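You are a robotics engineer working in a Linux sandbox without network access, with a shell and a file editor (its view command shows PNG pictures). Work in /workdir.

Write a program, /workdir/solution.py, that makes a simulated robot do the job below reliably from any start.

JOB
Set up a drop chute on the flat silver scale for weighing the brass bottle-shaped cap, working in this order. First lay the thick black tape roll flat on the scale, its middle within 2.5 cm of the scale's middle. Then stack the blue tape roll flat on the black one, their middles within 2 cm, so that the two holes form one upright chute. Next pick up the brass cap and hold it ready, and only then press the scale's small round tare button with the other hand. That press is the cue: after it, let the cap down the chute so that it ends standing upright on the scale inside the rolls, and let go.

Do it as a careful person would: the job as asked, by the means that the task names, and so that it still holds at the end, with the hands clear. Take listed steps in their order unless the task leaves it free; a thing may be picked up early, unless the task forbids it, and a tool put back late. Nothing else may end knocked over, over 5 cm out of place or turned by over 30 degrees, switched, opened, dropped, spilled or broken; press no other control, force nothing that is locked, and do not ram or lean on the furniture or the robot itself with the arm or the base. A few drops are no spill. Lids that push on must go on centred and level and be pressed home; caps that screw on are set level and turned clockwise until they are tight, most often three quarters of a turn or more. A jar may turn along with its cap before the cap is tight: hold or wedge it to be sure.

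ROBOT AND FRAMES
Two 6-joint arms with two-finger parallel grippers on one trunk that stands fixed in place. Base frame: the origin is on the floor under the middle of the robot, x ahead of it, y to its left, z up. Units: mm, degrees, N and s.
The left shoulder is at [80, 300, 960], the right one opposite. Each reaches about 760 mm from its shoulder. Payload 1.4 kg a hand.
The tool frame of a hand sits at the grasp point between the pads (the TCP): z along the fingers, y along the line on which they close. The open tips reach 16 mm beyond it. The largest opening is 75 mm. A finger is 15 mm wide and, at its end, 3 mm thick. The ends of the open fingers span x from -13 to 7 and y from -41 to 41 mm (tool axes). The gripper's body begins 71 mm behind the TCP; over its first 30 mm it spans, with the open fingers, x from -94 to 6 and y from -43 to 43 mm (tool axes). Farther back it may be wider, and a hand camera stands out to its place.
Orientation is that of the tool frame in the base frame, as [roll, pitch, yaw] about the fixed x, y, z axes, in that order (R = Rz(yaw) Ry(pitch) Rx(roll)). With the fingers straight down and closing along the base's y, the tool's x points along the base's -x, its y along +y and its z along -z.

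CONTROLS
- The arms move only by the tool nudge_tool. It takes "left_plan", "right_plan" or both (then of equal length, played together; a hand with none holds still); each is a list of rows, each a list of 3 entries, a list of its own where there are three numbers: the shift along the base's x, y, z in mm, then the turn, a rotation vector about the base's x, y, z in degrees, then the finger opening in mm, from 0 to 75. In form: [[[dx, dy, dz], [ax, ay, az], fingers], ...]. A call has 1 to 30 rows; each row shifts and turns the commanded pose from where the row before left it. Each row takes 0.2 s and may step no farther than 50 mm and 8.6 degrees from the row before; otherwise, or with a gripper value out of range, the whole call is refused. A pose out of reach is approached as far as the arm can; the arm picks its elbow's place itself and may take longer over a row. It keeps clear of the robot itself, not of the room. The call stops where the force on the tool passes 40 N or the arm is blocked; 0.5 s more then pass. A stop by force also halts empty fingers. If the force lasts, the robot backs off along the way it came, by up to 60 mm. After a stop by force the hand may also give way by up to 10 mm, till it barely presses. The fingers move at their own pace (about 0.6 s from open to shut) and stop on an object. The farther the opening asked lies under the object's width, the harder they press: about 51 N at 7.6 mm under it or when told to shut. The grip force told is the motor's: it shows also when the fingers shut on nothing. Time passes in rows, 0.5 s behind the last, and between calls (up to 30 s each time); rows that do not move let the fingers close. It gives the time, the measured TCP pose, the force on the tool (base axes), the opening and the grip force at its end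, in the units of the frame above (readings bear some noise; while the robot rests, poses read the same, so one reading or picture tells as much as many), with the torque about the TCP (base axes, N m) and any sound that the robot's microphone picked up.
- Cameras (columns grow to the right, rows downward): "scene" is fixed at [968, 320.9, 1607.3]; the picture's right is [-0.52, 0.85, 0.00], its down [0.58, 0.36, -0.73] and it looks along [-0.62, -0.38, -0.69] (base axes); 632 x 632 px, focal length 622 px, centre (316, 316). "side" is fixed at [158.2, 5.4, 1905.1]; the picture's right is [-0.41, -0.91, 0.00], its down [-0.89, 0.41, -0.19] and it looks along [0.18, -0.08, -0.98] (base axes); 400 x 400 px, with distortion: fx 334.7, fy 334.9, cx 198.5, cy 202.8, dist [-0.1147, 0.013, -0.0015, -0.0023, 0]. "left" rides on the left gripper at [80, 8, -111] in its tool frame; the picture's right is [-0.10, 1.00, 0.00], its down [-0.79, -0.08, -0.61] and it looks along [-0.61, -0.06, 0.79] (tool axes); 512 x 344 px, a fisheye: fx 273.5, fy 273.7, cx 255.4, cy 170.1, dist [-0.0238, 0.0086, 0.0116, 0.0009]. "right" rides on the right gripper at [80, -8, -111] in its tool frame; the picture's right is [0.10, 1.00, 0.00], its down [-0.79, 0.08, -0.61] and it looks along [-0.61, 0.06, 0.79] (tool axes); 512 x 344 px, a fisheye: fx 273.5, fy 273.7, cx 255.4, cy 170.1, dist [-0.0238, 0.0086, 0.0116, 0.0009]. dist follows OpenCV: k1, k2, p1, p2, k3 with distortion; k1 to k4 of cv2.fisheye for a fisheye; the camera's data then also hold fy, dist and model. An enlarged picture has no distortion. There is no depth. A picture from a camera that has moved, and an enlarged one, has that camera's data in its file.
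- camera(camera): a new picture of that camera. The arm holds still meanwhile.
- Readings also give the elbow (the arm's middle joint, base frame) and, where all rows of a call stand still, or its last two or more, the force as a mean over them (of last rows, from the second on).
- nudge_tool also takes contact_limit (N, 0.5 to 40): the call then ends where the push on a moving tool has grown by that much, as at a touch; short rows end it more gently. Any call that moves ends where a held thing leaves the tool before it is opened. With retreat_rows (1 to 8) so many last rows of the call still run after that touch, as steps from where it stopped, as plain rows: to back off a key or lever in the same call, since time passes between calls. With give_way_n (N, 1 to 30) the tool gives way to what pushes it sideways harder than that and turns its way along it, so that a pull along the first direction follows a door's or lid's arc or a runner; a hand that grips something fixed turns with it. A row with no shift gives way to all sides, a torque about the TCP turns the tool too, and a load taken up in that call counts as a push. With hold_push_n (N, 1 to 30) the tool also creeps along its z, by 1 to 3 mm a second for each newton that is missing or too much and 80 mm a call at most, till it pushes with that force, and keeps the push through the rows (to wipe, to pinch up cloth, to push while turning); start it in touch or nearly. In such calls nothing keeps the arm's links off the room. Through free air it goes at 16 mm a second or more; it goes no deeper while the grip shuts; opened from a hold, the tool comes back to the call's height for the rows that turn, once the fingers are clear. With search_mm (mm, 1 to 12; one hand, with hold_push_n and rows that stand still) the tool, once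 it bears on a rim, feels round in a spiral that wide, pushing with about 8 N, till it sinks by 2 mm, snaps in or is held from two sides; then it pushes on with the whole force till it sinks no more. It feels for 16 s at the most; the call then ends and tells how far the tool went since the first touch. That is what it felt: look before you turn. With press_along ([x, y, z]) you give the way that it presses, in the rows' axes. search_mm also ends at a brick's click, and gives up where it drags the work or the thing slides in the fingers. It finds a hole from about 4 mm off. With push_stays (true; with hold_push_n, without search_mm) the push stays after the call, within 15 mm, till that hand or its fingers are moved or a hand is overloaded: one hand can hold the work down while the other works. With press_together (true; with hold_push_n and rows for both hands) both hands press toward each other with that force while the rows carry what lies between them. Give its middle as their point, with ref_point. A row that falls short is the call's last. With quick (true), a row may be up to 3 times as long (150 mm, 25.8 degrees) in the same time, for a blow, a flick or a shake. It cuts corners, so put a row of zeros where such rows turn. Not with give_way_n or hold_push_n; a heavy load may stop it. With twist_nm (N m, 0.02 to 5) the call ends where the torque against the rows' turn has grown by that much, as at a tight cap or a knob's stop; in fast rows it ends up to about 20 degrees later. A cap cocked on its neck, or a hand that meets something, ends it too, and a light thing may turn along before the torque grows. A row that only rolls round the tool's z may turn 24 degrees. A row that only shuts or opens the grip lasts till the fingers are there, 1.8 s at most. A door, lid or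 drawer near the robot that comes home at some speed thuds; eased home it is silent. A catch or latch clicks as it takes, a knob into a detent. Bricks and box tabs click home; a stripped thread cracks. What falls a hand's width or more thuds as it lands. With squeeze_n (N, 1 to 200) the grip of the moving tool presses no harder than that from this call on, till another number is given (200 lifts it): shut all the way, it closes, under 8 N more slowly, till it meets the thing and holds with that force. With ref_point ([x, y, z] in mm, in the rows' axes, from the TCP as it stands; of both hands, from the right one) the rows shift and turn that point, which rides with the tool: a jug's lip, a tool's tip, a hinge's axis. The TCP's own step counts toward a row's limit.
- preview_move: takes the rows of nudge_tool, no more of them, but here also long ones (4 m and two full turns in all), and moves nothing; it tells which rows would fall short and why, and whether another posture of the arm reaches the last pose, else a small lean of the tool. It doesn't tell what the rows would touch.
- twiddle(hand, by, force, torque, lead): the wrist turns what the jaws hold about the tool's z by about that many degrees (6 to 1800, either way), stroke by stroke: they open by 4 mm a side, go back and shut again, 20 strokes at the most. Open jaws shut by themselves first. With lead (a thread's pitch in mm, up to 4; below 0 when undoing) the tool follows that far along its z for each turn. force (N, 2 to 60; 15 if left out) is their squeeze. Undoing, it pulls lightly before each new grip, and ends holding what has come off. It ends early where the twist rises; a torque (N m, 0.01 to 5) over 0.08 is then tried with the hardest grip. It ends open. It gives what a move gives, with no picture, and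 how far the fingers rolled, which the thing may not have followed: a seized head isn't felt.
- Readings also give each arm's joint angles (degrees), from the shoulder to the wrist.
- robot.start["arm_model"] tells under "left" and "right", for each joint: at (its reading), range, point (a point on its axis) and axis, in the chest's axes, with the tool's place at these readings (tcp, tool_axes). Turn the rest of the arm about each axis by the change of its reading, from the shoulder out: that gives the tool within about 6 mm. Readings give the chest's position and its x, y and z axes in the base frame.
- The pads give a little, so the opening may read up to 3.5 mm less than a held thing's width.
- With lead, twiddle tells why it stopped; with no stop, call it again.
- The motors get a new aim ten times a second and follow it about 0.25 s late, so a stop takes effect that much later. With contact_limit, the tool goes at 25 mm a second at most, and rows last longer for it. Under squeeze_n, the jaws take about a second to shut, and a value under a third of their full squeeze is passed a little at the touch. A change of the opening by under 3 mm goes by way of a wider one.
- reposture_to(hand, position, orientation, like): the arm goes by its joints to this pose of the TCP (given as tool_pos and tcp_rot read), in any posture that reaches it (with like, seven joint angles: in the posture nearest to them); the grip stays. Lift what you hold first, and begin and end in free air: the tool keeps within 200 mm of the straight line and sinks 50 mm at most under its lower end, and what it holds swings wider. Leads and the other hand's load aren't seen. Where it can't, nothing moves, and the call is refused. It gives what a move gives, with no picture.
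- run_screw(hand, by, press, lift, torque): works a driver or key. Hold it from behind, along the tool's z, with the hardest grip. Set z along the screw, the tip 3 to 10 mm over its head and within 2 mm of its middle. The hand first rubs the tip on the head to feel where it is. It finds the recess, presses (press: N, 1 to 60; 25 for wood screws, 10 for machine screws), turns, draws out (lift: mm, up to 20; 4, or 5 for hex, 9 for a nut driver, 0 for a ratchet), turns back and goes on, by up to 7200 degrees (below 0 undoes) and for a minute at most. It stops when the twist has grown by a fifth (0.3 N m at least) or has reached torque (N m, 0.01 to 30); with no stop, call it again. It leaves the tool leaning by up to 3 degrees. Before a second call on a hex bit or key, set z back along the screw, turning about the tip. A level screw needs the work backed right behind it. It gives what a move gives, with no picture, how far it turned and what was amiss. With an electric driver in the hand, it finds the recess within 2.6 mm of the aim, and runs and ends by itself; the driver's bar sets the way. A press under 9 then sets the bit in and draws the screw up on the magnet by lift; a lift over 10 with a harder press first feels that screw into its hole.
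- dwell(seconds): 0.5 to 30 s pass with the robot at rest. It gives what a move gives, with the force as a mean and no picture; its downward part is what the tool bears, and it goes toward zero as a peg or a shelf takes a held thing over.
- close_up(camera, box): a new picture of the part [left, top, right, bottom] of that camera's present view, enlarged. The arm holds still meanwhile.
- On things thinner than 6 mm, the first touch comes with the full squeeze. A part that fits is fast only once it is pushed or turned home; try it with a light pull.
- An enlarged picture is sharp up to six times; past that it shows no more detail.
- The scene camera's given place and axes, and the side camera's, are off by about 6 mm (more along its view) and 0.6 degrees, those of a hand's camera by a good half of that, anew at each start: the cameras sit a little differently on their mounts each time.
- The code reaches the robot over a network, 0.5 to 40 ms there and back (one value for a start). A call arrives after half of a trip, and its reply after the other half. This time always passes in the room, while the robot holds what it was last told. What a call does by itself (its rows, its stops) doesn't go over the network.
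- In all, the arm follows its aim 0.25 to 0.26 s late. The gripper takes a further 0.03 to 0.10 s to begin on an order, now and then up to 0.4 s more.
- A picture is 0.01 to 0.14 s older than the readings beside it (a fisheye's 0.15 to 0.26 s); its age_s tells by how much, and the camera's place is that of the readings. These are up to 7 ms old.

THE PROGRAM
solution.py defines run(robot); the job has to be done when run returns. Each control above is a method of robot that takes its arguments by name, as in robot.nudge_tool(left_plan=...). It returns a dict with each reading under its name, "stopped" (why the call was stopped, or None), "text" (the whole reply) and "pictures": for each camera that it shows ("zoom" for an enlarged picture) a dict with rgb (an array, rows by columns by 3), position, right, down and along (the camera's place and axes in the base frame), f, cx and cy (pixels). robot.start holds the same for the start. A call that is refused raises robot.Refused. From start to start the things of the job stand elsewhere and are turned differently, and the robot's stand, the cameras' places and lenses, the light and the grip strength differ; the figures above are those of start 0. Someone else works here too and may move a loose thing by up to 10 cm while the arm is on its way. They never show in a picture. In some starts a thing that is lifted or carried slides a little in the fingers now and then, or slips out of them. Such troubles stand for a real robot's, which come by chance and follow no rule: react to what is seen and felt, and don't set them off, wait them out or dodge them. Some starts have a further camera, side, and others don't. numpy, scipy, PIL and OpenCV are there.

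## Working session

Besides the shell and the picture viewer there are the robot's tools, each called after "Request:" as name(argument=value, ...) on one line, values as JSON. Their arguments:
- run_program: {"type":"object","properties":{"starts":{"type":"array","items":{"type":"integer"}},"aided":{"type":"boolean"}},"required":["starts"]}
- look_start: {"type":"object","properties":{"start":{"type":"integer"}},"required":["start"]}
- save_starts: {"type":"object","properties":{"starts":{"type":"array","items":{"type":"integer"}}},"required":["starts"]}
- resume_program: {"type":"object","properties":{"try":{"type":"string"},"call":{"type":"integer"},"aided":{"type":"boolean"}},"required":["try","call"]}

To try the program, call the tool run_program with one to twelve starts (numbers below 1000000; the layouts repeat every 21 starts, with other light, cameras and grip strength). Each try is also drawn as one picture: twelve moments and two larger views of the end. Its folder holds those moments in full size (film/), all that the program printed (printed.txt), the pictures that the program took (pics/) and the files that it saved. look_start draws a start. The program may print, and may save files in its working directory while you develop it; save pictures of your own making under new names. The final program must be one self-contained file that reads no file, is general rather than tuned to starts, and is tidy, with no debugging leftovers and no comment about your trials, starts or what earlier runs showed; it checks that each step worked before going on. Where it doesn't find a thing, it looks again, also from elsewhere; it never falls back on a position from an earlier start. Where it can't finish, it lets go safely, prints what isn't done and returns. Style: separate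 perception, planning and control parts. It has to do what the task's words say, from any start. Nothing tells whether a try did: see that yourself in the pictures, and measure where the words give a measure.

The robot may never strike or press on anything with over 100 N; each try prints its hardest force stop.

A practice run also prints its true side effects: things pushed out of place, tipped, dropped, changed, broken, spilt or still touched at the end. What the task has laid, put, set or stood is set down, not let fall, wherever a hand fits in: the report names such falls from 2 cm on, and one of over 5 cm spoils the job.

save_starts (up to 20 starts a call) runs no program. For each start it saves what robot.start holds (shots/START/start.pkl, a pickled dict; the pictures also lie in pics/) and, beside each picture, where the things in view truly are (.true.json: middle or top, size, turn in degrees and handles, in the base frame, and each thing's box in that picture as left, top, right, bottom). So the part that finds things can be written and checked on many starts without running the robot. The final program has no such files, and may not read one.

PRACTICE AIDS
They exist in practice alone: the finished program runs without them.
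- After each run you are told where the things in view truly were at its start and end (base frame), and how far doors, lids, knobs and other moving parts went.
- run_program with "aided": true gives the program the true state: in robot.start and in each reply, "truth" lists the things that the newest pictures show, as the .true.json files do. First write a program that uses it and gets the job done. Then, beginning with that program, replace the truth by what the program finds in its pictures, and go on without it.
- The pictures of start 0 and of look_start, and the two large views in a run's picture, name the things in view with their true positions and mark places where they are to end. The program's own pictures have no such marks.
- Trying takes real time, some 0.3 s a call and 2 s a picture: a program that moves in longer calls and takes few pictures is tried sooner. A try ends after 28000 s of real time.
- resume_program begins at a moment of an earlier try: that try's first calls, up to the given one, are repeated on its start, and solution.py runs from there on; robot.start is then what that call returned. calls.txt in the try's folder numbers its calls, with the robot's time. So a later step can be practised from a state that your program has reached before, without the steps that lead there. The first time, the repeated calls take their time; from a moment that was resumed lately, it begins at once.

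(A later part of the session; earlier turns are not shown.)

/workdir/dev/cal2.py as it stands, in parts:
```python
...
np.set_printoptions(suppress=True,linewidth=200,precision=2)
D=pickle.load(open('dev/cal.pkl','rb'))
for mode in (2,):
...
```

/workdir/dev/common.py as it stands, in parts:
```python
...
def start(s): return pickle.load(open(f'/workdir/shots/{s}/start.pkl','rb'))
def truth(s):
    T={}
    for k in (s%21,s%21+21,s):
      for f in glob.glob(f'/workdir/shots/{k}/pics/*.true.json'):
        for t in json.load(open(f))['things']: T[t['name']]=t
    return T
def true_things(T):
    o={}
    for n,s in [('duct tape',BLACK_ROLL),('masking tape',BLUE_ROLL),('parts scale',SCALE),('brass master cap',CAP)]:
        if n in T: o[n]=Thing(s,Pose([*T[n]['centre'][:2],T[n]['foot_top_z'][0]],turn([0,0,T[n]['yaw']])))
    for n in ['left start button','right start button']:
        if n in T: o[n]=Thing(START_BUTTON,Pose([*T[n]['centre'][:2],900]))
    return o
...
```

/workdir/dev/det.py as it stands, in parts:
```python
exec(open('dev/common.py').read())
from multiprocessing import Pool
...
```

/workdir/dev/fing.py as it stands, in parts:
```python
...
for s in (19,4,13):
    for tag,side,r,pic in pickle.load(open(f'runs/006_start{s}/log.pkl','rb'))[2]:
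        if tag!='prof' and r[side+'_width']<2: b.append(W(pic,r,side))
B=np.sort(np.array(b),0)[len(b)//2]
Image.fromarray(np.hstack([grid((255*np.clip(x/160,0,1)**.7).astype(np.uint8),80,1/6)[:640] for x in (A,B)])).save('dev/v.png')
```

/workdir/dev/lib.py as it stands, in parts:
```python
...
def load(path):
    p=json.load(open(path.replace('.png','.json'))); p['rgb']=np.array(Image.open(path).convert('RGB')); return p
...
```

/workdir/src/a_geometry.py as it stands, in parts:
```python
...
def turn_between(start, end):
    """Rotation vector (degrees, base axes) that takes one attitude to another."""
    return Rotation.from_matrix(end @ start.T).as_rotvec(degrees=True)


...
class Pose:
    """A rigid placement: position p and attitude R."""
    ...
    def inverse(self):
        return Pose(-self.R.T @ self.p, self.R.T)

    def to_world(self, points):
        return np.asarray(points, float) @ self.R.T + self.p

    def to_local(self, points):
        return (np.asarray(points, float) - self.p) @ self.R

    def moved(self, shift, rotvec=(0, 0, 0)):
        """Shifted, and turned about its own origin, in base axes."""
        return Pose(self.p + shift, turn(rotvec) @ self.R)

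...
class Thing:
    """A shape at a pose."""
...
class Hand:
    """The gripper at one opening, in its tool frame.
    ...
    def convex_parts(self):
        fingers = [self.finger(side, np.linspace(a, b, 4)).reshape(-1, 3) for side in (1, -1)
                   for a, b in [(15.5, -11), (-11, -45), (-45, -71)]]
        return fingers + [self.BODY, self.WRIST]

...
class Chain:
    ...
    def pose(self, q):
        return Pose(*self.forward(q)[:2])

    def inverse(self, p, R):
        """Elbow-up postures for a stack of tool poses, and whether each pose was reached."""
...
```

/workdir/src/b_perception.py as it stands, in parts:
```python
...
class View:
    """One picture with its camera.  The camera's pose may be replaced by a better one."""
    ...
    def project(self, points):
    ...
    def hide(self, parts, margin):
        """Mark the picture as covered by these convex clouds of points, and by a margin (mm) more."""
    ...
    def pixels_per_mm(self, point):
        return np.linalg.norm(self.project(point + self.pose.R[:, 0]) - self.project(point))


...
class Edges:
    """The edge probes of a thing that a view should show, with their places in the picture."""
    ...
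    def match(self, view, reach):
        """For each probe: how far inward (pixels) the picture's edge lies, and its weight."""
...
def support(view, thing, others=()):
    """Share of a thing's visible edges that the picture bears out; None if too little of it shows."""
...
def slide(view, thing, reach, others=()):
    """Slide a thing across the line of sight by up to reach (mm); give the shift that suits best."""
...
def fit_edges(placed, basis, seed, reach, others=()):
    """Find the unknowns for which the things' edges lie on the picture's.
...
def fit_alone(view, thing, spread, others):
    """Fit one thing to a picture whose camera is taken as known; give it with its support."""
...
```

```bash
cd /workdir; cat > dev/tune.py <<'E'
exec(open('dev/common.py').read())
D=pickle.load(open('dev/cal.pkl','rb')); k=0; crops={CAP:[],START_BUTTON:[]}
for s in (19,4,13):
    T,m,L=pickle.load(open(f'runs/006_start{s}/log.pkl','rb')); th=true_things(truth(s))
    for tag,side,r,pic in L:
        if tag=='prof': continue
        _,_,q,p,R,tp,tR,sup=D[k]; k+=1
        v=View(pic); v=v.at(Pose(tp,tR)@Pose(p,R).inverse()@v.pose)
        hid=View(pic); hid.hide([Pose(p,R).to_world(x) for x in Hand(r[side+'_width']).convex_parts()],2); v.hidden=hid.hidden
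        for t in th.values():
            if t.shape in crops and Edges(v,t,list(th.values())).share>.8: crops[t.shape].append((v.pixels_per_mm(t.middle),v,t,list(th.values())))
rows=[]
for shape,c in crops.items():
    c.sort(key=lambda x:-x[0]); ims=[]
    for sc,v,t,o in c[:12:2]:
        su,t=fit_alone(v,t,np.array([2,2,1,.3,.3,.1]),[])
        u=v.project(t.middle); h=int(55*sc); Z=160/h
        M=np.array([[-Z,0,160+Z*u[0]],[0,-Z,160+Z*u[1]]]); im=cv2.warpAffine((v.rgb*255).astype(np.uint8),M,(320,320),flags=cv2.INTER_CUBIC)
        e=Edges(v,t,[t]); mi,w=e.match(v,3)
        for p,a,b in zip(e.pixels,mi,w): cv2.circle(im,tuple(np.round((M@[*p,1])*8).astype(int)),10,(255,0,255) if abs(a)<1.1 and b>.5 else (0,255,255),-1,cv2.LINE_AA,3)
        cv2.putText(im,f'{su:.2f} {sc:.1f}',(4,14),0,.5,(255,255,0)); ims.append(im)
    rows.append(np.hstack(ims))
Image.fromarray(np.vstack(rows)).save('dev/v.png')
E
python3 dev/tune.py
```

```text
(no output)
```

View /workdir/dev/v.png

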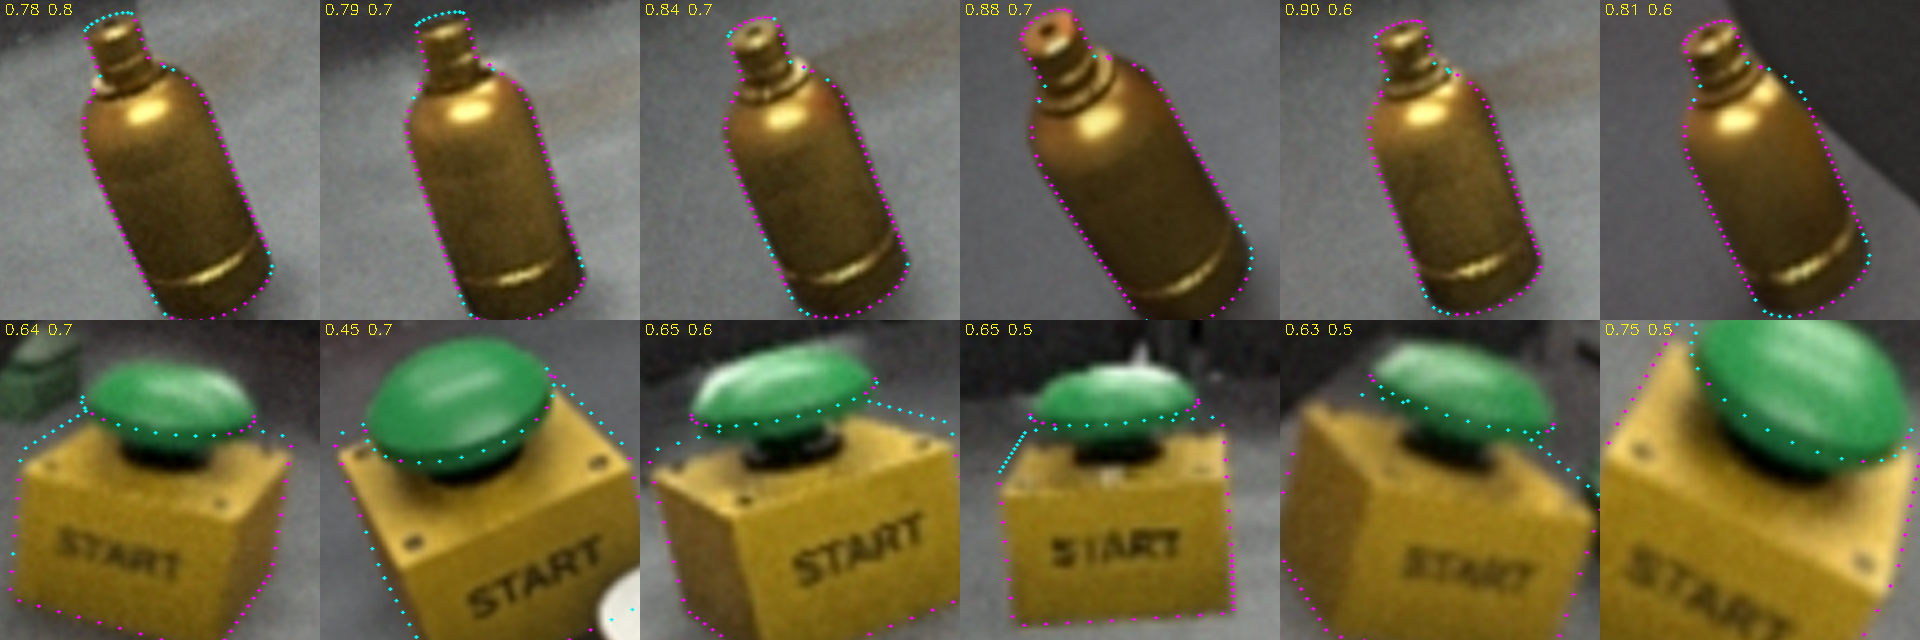

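```bash
cd /workdir; cat > dev/tune2.py <<'E'
exec(open('dev/tune.py').read().split('rows=[]')[0])
def score(shape):
    c=sorted(crops[shape],key=lambda x:-x[0])[:24:2]; tot=0
    for sc,v,t,o in c:
        su,t=fit_alone(v,t,np.array([1,1,.5,.2,.2,.1]),[]); e=Edges(v,t,[t]); mi,w=e.match(v,3); tot+=np.mean(w*np.exp(-(mi/.8)**2))
    return tot/len(c)
B=START_BUTTON
for name,vals in [('BOX_TOP',[43,44,45,46,47]),('HALF',[34,34.5,35,35.5]),('KNOB_Z',[58,59,60,61,62]),('KNOB',[26,27,28,29]),('KNOB_Z',[58,59,60,61,62])]:
    r=[]
    for x in vals: setattr(B,name,x); r.append(round(score(B),3))
    setattr(B,name,vals[np.argmax(r)]); print(name,vals,r)
# cap: mean inward miss by height
acc={}
for sc,v,t,o in sorted(crops[CAP],key=lambda x:-x[0])[:40]:
    su,t=fit_alone(v,t,np.array([1,1,.3,.2,.2,.1]),[]); e=Edges(v,t,[t]); mi,w=e.match(v,3)
    for p,a,b in zip(t.pose.to_local(e.points),mi,w):
        if b>.5: acc.setdefault(round(p[2],1),[]).append(a/sc)
print([(k,round(float(np.median(v)),1),len(v)) for k,v in sorted(acc.items())])
# fingers
acc={};X=[]
for s in range(40):
    d=start(s)
    for side in ('left','right'):
        v=View(d['pictures'][side]); tool=Pose(d[side+'_tool_pos'],Rotation.from_euler('xyz',d[side+'_tcp_rot'],degrees=True).as_matrix())
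        h=Thing(Hand(75.),tool); sp=np.array([3,3,3,.4,.4,.4])
        h0=h; h=Thing(h.shape,h.pose.moved(slide(v,h,8)))
        def placed(u): return v,[Thing(h.shape,h.pose.moved(*(u*sp).reshape(2,3)))]
        u,H=fit_edges(placed,[np.zeros((6,6)),np.diag(sp)],np.zeros(6),4.); t=placed(u)[1][0]
        X.append(np.r_[tool.to_local(t.pose.p),tool.R.T@turn_between(tool.R,t.pose.R),10*support(v,t)])
        e=Edges(v,t); mi,w=e.match(v,3)
        for p,a,b in zip(t.pose.to_local(e.points),mi,w):
            if b>.5: acc.setdefault((bool(p[0]>6),round(p[2],1)),[]).append(a/2)
X=np.array(X); print(X.mean(0),np.median(X,0),X.std(0),X[:,6].min())
print([(k[1],round(float(np.median(v)),1)) for k,v in sorted(acc.items())])
E
python3 dev/tune2.py | sed 's/np.float64//g'
```

```text
BOX_TOP [43, 44, 45, 46, 47] [(0.605), (0.629), (0.586), (0.526), (0.49)]
HALF [34, 34.5, 35, 35.5] [(0.644), (0.682), (0.629), (0.522)]
KNOB_Z [58, 59, 60, 61, 62] [(0.634), (0.668), (0.715), (0.733), (0.718)]
KNOB [26, 27, 28, 29] [(0.743), (0.738), (0.733), (0.72)]
KNOB_Z [58, 59, 60, 61, 62] [(0.651), (0.702), (0.743), (0.743), (0.72)]
[((-0.0), 1.8, 497), ((1.2), 2.6, 45), ((1.3), 2.3, 34), ((3.7), 2.2, 26), ((3.8), 2.0, 53), ((6.2), 2.0, 35), ((6.3), 1.5, 44), ((8.7), 1.4, 46), ((8.8), 1.5, 34), ((11.3), 1.2, 80), ((13.8), 1.2, 80), ((16.3), 1.2, 80), ((18.9), 1.3, 80), ((21.4), 1.3, 80), ((23.9), 1.2, 80), ((26.5), 1.1, 80), ((29.0), 1.0, 80), ((31.5), 1.0, 80), ((34.1), 0.9, 80), ((36.6), 0.9, 79), ((39.1), 0.8, 79), ((41.7), 0.7, 79), ((44.2), 0.7, 78), ((46.7), 0.8, 76), ((49.2), 0.5, 41), ((49.3), 0.7, 35), ((51.7), 0.6, 37), ((51.8), 0.7, 39), ((54.2), 0.6, 43), ((54.3), 0.5, 32), ((56.7), 0.4, 31), ((56.8), 0.7, 45), ((59.0), 0.5, 74), ((61.0), 0.2, 69), ((63.5), -0.4, 72), ((66.4), -1.3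, 71), ((69.0), -0.2, 71), ((71.5), 0.3, 30), ((71.6), 0.4, 40), ((74.1), 0.3, 70), ((76.7), 0.4, 71), ((78.0), 0.9, 364)]Traceback (most recent call last):
  File "/workdir/dev/tune2.py", line 26, in <module>
    h0=h; h=Thing(h.shape,h.pose.moved(slide(v,h,8)))
                                       ~~~~~^^^^^^^
  File "<string>", line 563, in slide
  File "<string>", line 488, in __init__
  File "<string>", line 473, in blocks
  File "<string>", line 265, in distance
AttributeError: 'Hand' object has no attribute 'distance'
```

```bash
cd /workdir; ls; ls src dev runs; wc -l src/*.py dev/*.py solution.py; cat src/a_geometry.py
```

```text
dev
pics
runs
shots
solution.py
src
start0
dev:
base.py
cal.pkl
cal.py
cal2.py
common.py
det.py
dim.py
fing.py
lib.py
m0.png
m12.png
m18.png
m6.png
mont.py
reach.py
summ.py
tune.py
tune2.py
v.png
v1.py
v2.py

runs:
003_start0
004_start0
005_start0
006_start13
006_start19
006_start4

src:
a_geometry.py
b_perception.py
  392 src/a_geometry.py
  265 src/b_perception.py
   56 dev/base.py
   41 dev/cal.py
   23 dev/cal2.py
   27 dev/common.py
   17 dev/det.py
   15 dev/dim.py
   16 dev/fing.py
   59 dev/lib.py
   14 dev/mont.py
   21 dev/reach.py
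   23 dev/summ.py
   23 dev/tune.py
   34 dev/tune2.py
   12 dev/v1.py
    8 dev/v2.py
   93 solution.py
 1139 total
"""Build a drop chute of two tape rolls on a scale, tare it, and lower the brass cap into it.

Units are mm and degrees, in the robot's base frame.  The parts, in order:
geometry (frames, shapes), perception (pictures to poses), planning (poses to
grasps and paths), control (paths to moves), and the job itself.
"""
import copy
import itertools

import cv2
import numpy as np
from scipy.spatial.transform import Rotation

# =============================================================================
# Geometry
# =============================================================================

BENCH_Z = 900.0
UP = np.array([0.0, 0.0, 1.0])


def unit(v):
    return v / (np.linalg.norm(v, axis=-1, keepdims=True) + 1e-12)


def turn(rotvec):
    """Rotation matrix of a rotation vector in degrees."""
    return cv2.Rodrigues(np.radians(np.asarray(rotvec, float)))[0]


def turn_between(start, end):
    """Rotation vector (degrees, base axes) that takes one attitude to another."""
    return Rotation.from_matrix(end @ start.T).as_rotvec(degrees=True)


def bearing(v):
    return np.degrees(np.arctan2(v[1], v[0]))


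def heading(angle):
    a = np.radians(angle)
    return np.stack([np.cos(a), np.sin(a), 0.0 * a], -1)


class Pose:
    """A rigid placement: position p and attitude R."""

    def __init__(self, p, R=None):
        self.p = np.array(p, float)
        self.R = np.eye(3) if R is None else np.array(R, float)

    def __matmul__(self, other):
        return Pose(self.R @ other.p + self.p, self.R @ other.R)

    def inverse(self):
        return Pose(-self.R.T @ self.p, self.R.T)

    def to_world(self, points):
        return np.asarray(points, float) @ self.R.T + self.p

    def to_local(self, points):
        return (np.asarray(points, float) - self.p) @ self.R

    def moved(self, shift, rotvec=(0, 0, 0)):
        """Shifted, and turned about its own origin, in base axes."""
        return Pose(self.p + shift, turn(rotvec) @ self.R)

    def offset_to(self, other):
        """The six numbers (shift, turn) for which self.moved(...) gives other."""
        return np.r_[other.p - self.p, turn_between(self.R, other.R)]

    @property
    def lean(self):
        """Angle between the own z axis and the vertical."""
        return np.degrees(np.arccos(np.clip(self.R[2, 2], -1, 1)))


def slab_distance(across, z, low, high):
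    """Signed distance to an upright prism, from the signed distance to its footprint."""
    along = np.maximum(low - z, z - high)
    return (np.hypot(np.maximum(across, 0), np.maximum(along, 0))
            + np.minimum(np.maximum(across, along), 0))


def rectangle_distance(points, half, corner):
    d = np.abs(points[..., :2]) - np.asarray(half) + corner
    return np.linalg.norm(np.maximum(d, 0), axis=-1) + np.minimum(d.max(-1), 0) - corner


# An edge probe is a row of nine numbers: a point of a visible edge, the edge's direction
# (the inner side lies to its left, seen from the camera), and the colour that the inner
# side has more of (zeros if any contrast will do).
ANY = (0.0, 0.0, 0.0)
RED = (1.0, 0.0, 0.0)
NOT_RED = (-1.0, 0.0, 0.0)
DARK = (-0.6, -0.6, -0.6)
BLUE = (-0.8, -0.2, 1.0)
YELLOW = (0.8, 0.4, -1.2)
GREEN = (-0.8, 1.2, -0.4)


def probes(points, directions, colour):
    return np.c_[points, unit(directions), np.tile(colour, (len(points), 1))]


def arc_probes(radius, z, colour, count, start=0.0, span=360.0, centre=(0.0, 0.0)):
    angles = start + span * (np.arange(count) + 0.5) / count
    return probes(radius * heading(angles) + [*centre, z], heading(angles + 90), colour)


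def line_probes(a, b, colour, count):
    a, b = np.asarray(a, float), np.asarray(b, float)
    steps = (np.arange(count)[:, None] + 0.5) / count
    return probes(a + steps * (b - a), np.tile(b - a, (count, 1)), colour)


def rectangle_probes(centre, half, corner, colour, spacing):
    rows = []
    for k in range(4):
        out, along = heading(90.0 * k), heading(90.0 * k + 90)
        middle = np.asarray(centre) + out * half[k % 2]
        length = half[1 - k % 2] - max(corner, 1.5)
        rows.append(line_probes(middle - along * length, middle + along * length, colour,
                                int(2 * length / spacing)))
        if corner:
            hub = middle + along * length - out * corner
            rows.append(arc_probes(corner, centre[2], colour, 3, 90 * k, 90, hub[:2]))
    return np.vstack(rows)


def flank_probes(profile, eye, colour, spacing):
    """The two flanks of a solid of revolution, given as (radius, z) points going up."""
    rows = []
    for (r0, z0), (r1, z1) in zip(profile, profile[1:]):
        count = int(np.hypot(r1 - r0, z1 - z0) / spacing + 0.5)
        slope = (r1 - r0) / (z1 - z0 + 1e-6)
        grazing = (r0 + slope * (eye[2] - z0)) / np.hypot(*eye[:2])
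        if count and abs(grazing) < 0.95:
            for side in (1, -1):
                out = heading(bearing(eye) + side * np.degrees(np.arccos(grazing)))
                ends = [r0 * out + z0 * UP, r1 * out + z1 * UP][::side]
                rows.append(line_probes(*ends, colour, count))
    return np.vstack(rows) if rows else np.zeros((0, 9))


def ring_points(radius, z, count):
    return radius * heading(np.arange(count) * 360.0 / count) + z * UP


# Every shape has a name, a height and a size (the radius of a ball that holds it), a signed
# distance, its edge probes, and a patch of surface whose warmth, (red - blue) / (red + blue),
# must lie in a given range.

class Roll:
    """A tape roll on a tan card core.  Its origin is the middle of its underside."""
    HOLE, CORE = 38.0, 41.0

    def __init__(self, name, radius, height, colour, warmth):
        self.name, self.radius, self.height, self.colour = name, radius, height, colour
        self.size = np.hypot(radius, height / 2)
        self.patch, self.warmth = ring_points(49, height, 24), warmth
        self.hull = np.vstack([ring_points(r, z, 32) for r, z in
                               [(radius, 0), (radius, height / 2), (radius, height), (48, 0), (self.HOLE, 0)]])

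    def distance(self, points):
        r = np.hypot(points[..., 0], points[..., 1])
        return slab_distance(np.maximum(r - self.radius, self.HOLE - r), points[..., 2], 0, self.height)

    def edges(self, eye):
        near, top = bearing(eye), self.height
        return np.vstack([
            arc_probes(self.CORE, top, RED, 72),
            arc_probes(self.HOLE, top, NOT_RED, 48),
            arc_probes(self.radius, top, self.colour, 20, near + 100, 160),
            arc_probes(self.radius, top, ANY, 16, near - 70, 140),
            arc_probes(self.radius, 0, self.colour, 16, near - 70, 140),
            flank_probes([(self.radius, 0), (self.radius, top)], eye, self.colour, 8)])


class Scale:
    """The flat scale.  Its display and tare button lie at the end towards its own -y."""
    name, height, size = "scale", 18.0, 135.0
    HALF, CORNER = (84.5, 109.5), 20.0
    DISPLAY, DISPLAY_HALF = np.array([0.0, -86.0, 18.0]), (30.0, 12.0)
    BUTTON, BUTTON_RADIUS = np.array([56.0, -86.0, 21.0]), 9.0
    patch, warmth = ring_points(78, 18, 24), (-0.3, 0.4)

    def distance(self, points):
        return slab_distance(rectangle_distance(points, self.HALF, self.CORNER), points[..., 2], 0, self.height)

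    def outline(self, eye):
        return rectangle_probes((0, 0, self.height), self.HALF, self.CORNER, ANY, 9)

    def marks(self, eye):
        near, centre = bearing(eye - self.BUTTON), self.BUTTON[:2]
        return np.vstack([
            rectangle_probes(self.DISPLAY, self.DISPLAY_HALF, 0, ANY, 3.5),
            arc_probes(self.BUTTON_RADIUS, self.height + 0.3, DARK, 12, near - 90, 180, centre),
            arc_probes(self.BUTTON_RADIUS - 0.3, self.height + 2.0, DARK, 12, near + 90, 180, centre)])

    def edges(self, eye):
        return np.vstack([self.outline(eye), self.marks(eye)])


class Cap:
    """The brass bottle-shaped cap.  Its origin is the middle of its foot."""
    name, height, radius, size = "brass cap", 78.0, 18.3, 43.0
    NECK = 7.0
    PROFILE = [(18.4, 0), (18.4, 10), (18.0, 48), (17.2, 53), (14.8, 58), (10.2, 62), (9.8, 65),
               (7.0, 65.1), (7.0, 78)]
    patch, warmth = np.outer(np.linspace(12, 55, 12), UP), (0.25, 1.0)
    hull = np.vstack([ring_points(r, z, 16) for r, z in
                      [(9, 0), (18.4, 0), (18.4, 12), (18.3, 24), (18.2, 36), (18, 48), (14.8, 58), (7, 78)]])

    def distance(self, points):
        r, z = np.hypot(points[..., 0], points[..., 1]), points[..., 2]
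        return np.min([slab_distance(r - 18.3, z, 0, 52), slab_distance(r - 14.8, z, 52, 58),
                       slab_distance(r - 10.0, z, 58, 65), slab_distance(r - self.NECK, z, 65, 78)], 0)

    def edges(self, eye):
        near = bearing(eye)
        return np.vstack([
            flank_probes(self.PROFILE, eye, YELLOW, 2.5),
            arc_probes(18.4, 0, YELLOW, 14, near - 75, 150),
            arc_probes(self.NECK, self.height, YELLOW, 10, near + 100, 160)])


class StartButton:
    """A yellow box with a green mushroom button: never to be touched."""
    name, height, size = "start button", 75.0, 62.0
    HALF, BOX_TOP, KNOB, KNOB_Z = 35.0, 50.0, 28.0, 64.0
    patch, warmth = ring_points(30, 20, 16), (0.25, 1.0)

    def distance(self, points):
        r, z = np.hypot(points[..., 0], points[..., 1]), points[..., 2]
        return np.min([slab_distance(rectangle_distance(points, (self.HALF,) * 2, 1), z, 0, self.BOX_TOP),
                       slab_distance(r - self.KNOB, z, self.KNOB_Z - 4, self.KNOB_Z + 2),
                       slab_distance(r - 0.6 * self.KNOB, z, self.BOX_TOP, self.height - 1)], 0)

    def edges(self, eye):
        rows = [arc_probes(self.KNOB, self.KNOB_Z - 2, GREEN, 16, bearing(eye) - 100, 200)]
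        facing = [eye @ heading(90.0 * k) > self.HALF for k in range(4)]
        for k in range(4):
            out, along = heading(90.0 * k) * self.HALF, heading(90.0 * k + 90) * self.HALF
            level = (0 if facing[k] else self.BOX_TOP) * UP
            rows.append(line_probes(out - along + level, out + along + level, YELLOW, 10))
            if facing[k] != facing[(k + 1) % 4]:
                ends = [out + along, out + along + self.BOX_TOP * UP]
                rows.append(line_probes(*(ends if facing[k] else ends[::-1]), YELLOW, 8))
        return np.vstack(rows)


BLACK_ROLL = Roll("black roll", 57.5, 48.0, ANY, (-0.25, 0.25))
BLUE_ROLL = Roll("blue roll", 56.0, 25.0, BLUE, (-1.0, -0.25))
SCALE, CAP, START_BUTTON = Scale(), Cap(), StartButton()


class Thing:
    """A shape at a pose."""

    def __init__(self, shape, pose):
        self.shape, self.pose = shape, pose

    def distance(self, points):
        return self.shape.distance(self.pose.to_local(points))

    @property
    def middle(self):
        return self.pose.to_world(UP * self.shape.height / 2)

    @property
    def top(self):
        return self.pose.to_world(UP * self.shape.height)


def box_points(xs, ys, zs, spacing):
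    """Points on the faces of a box with the given extents."""
    axes = [np.linspace(a, b, int(np.ceil(abs(b - a) / spacing)) + 1) for a, b in (xs, ys, zs)]
    grid = np.stack(np.meshgrid(*axes), -1).reshape(-1, 3)
    return grid[((grid == grid.min(0)) | (grid == grid.max(0))).any(1)]


class Hand:
    """The gripper at one opening, in its tool frame.

    A finger is a wedge: flat on the camera's side (x = FACE), flaring out behind.  Whenever
    the hand leans forward, the corner TIP is the fingers' lowest point.
    """
    name, height, size = "hand", 0.0, 70.0
    FACE = 6.5
    TIP = np.array([FACE, 0.0, 15.5])
    # Cross sections of a finger: z, x of its back edge, thickness.
    SECTIONS = np.array([(-71, -94, 24), (-57, -92, 24), (-48, -64, 23.5), (-36, -46, 17.8), (-20, -32, 10),
                         (-11, -24.5, 6), (4, -12, 3.6), (15.5, -4.5, 1.8)])
    BODY = box_points((-94, 6), (-43, 43), (-101, -71), 15)
    WRIST = box_points((-74, -14), (-30, 30), (-200, -101), 25)
    CAMERA = np.vstack([box_points((-14, 76), (-9, 9), (-127, -116), 18),
                        box_points((-11, 11), (-19, 19), (-11, 11), 13) @ turn([0, 37.6, 0]) + [87, 0, -121]])

    def __init__(self, opening):
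        self.opening = opening

    def finger(self, side, zs):
        """The four corners of a finger's cross sections: pad front, pad back, outer back, outer front."""
        zs = np.asarray(zs, float)
        back, thick = (np.interp(zs, self.SECTIONS[:, 0], self.SECTIONS[:, k]) for k in (1, 2))
        front, pad = np.full_like(zs, self.FACE), np.full_like(zs, side * self.opening / 2)
        outer = pad + side * thick
        return np.stack([np.c_[x, y, zs] for x, y in [(front, pad), (back, pad), (back, outer), (front, outer)]])

    def finger_points(self):
        zs = np.r_[np.linspace(15.5, -30, 14), np.linspace(-36, -71, 6)]
        return np.vstack([self.finger(side, zs).reshape(-1, 3) for side in (1, -1)])

    def convex_parts(self):
        fingers = [self.finger(side, np.linspace(a, b, 4)).reshape(-1, 3) for side in (1, -1)
                   for a, b in [(15.5, -11), (-11, -45), (-45, -71)]]
        return fingers + [self.BODY, self.WRIST]

    def edges(self, eye):
        """The fingers' outline as the hand's own camera sees it."""
        rows = []
        for side in (1, -1):
            corners = self.finger(side, [-46, -36, -20, -11, 4, 14.5, 15.5])
            lines = [(a, b, 2.0) for a, b in zip(corners[3, :5], corners[3, 1:6])]
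            lines.append((corners[3, 6], corners[0, 6], 0.3))
            if self.opening > 40:
                lines += [(a, b, 3.0) for a, b in zip(corners[1, 4:1:-1], corners[1, 3:0:-1])]
            for a, b, spacing in lines:
                rows.append(line_probes(*(a, b)[::side], DARK, int(np.linalg.norm(b - a) / spacing)))
        return np.vstack(rows)


def axis_turns(axis, angles):
    """Rotation matrices about one axis for an array of angles."""
    k = np.cross(np.eye(3), axis)
    a = np.radians(angles)[..., None, None]
    return np.eye(3) + np.sin(a) * k + (1 - np.cos(a)) * (k @ k)


class Chain:
    """Kinematics of one arm as its readings tell it.  All methods take stacks of postures."""
    JOINTS = [0, 1, 3, 4, 5, 6]

    def __init__(self, model, chest):
        self.at, self.limits = (np.array(model[key])[self.JOINTS] for key in ("at", "range"))
        self.points = chest.to_world(np.array(model["point"])[self.JOINTS])
        self.axes = unit(np.array(model["axis"])[self.JOINTS]) @ chest.R.T
        self.tool = chest @ Pose(model["tcp"], Rotation.from_matrix(np.transpose(model["tool_axes"])).as_matrix())
        self.shoulder = self.points[0]

    def forward(self, q):
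        """Tool positions and attitudes, and the joints' points and axes."""
        R, shift = np.broadcast_to(np.eye(3), q.shape[:-1] + (3, 3)), np.zeros(q.shape[:-1] + (3,))
        points, axes = [], []
        for k, (point, axis) in enumerate(zip(self.points, self.axes)):
            points.append(R @ point + shift)
            axes.append(R @ axis)
            R = R @ axis_turns(axis, q[..., k] - self.at[k])
            shift = points[-1] - R @ point
        return R @ self.tool.p + shift, R @ self.tool.R, np.stack(points, -2), np.stack(axes, -2)

    def pose(self, q):
        return Pose(*self.forward(q)[:2])

    def inverse(self, p, R):
        """Elbow-up postures for a stack of tool poses, and whether each pose was reached."""
        q = np.tile([0.0, 25.0, 75.0, 55.0, 90.0, 0.0], (len(p), 1))
        q[:, 0] = bearing((p - 150 * R[:, :, 2] - self.shoulder).T) * self.axes[0, 2]
        for _ in range(14):
            now, attitude, points, axes = self.forward(q)
            twist = 0.5 * np.cross(attitude, R, axis=1).sum(2)
            miss = np.c_[p - now, 200 * twist]
            slope = np.concatenate([np.cross(axes, now[:, None] - points), 200 * axes], 2)
            step = np.degrees(np.linalg.solve(slope @ slope.transpose(0, 2, 1) + 30 * np.eye(6),
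                                              slope @ miss[:, :, None])[:, :, 0])
            q += step * np.minimum(1, 25 / (np.abs(step).max(1, keepdims=True) + 1e-9))
            q[:, 2] = np.maximum(q[:, 2], 4.0)
        return q, (np.linalg.norm(miss, axis=1) < 0.5) & (np.einsum("kij,kij->k", attitude, R) > 2.9)

    def slack(self, q):
        """Degrees to the nearest joint limit; an almost straight elbow counts as a limit."""
        slack = np.minimum(q - self.limits[:, 0], self.limits[:, 1] - q).min(-1)
        return np.minimum(slack, (q[..., 2] - 12) / 2)


def attitude(azimuth, tilt):
    """Tool attitude with level fingers that lean by tilt from straight down towards azimuth."""
    return (axis_turns(UP, np.asarray(azimuth, float)) @ axis_turns(np.array([0, -1.0, 0]), np.asarray(tilt, float))
            @ np.diag([-1.0, 1.0, -1.0]))
```

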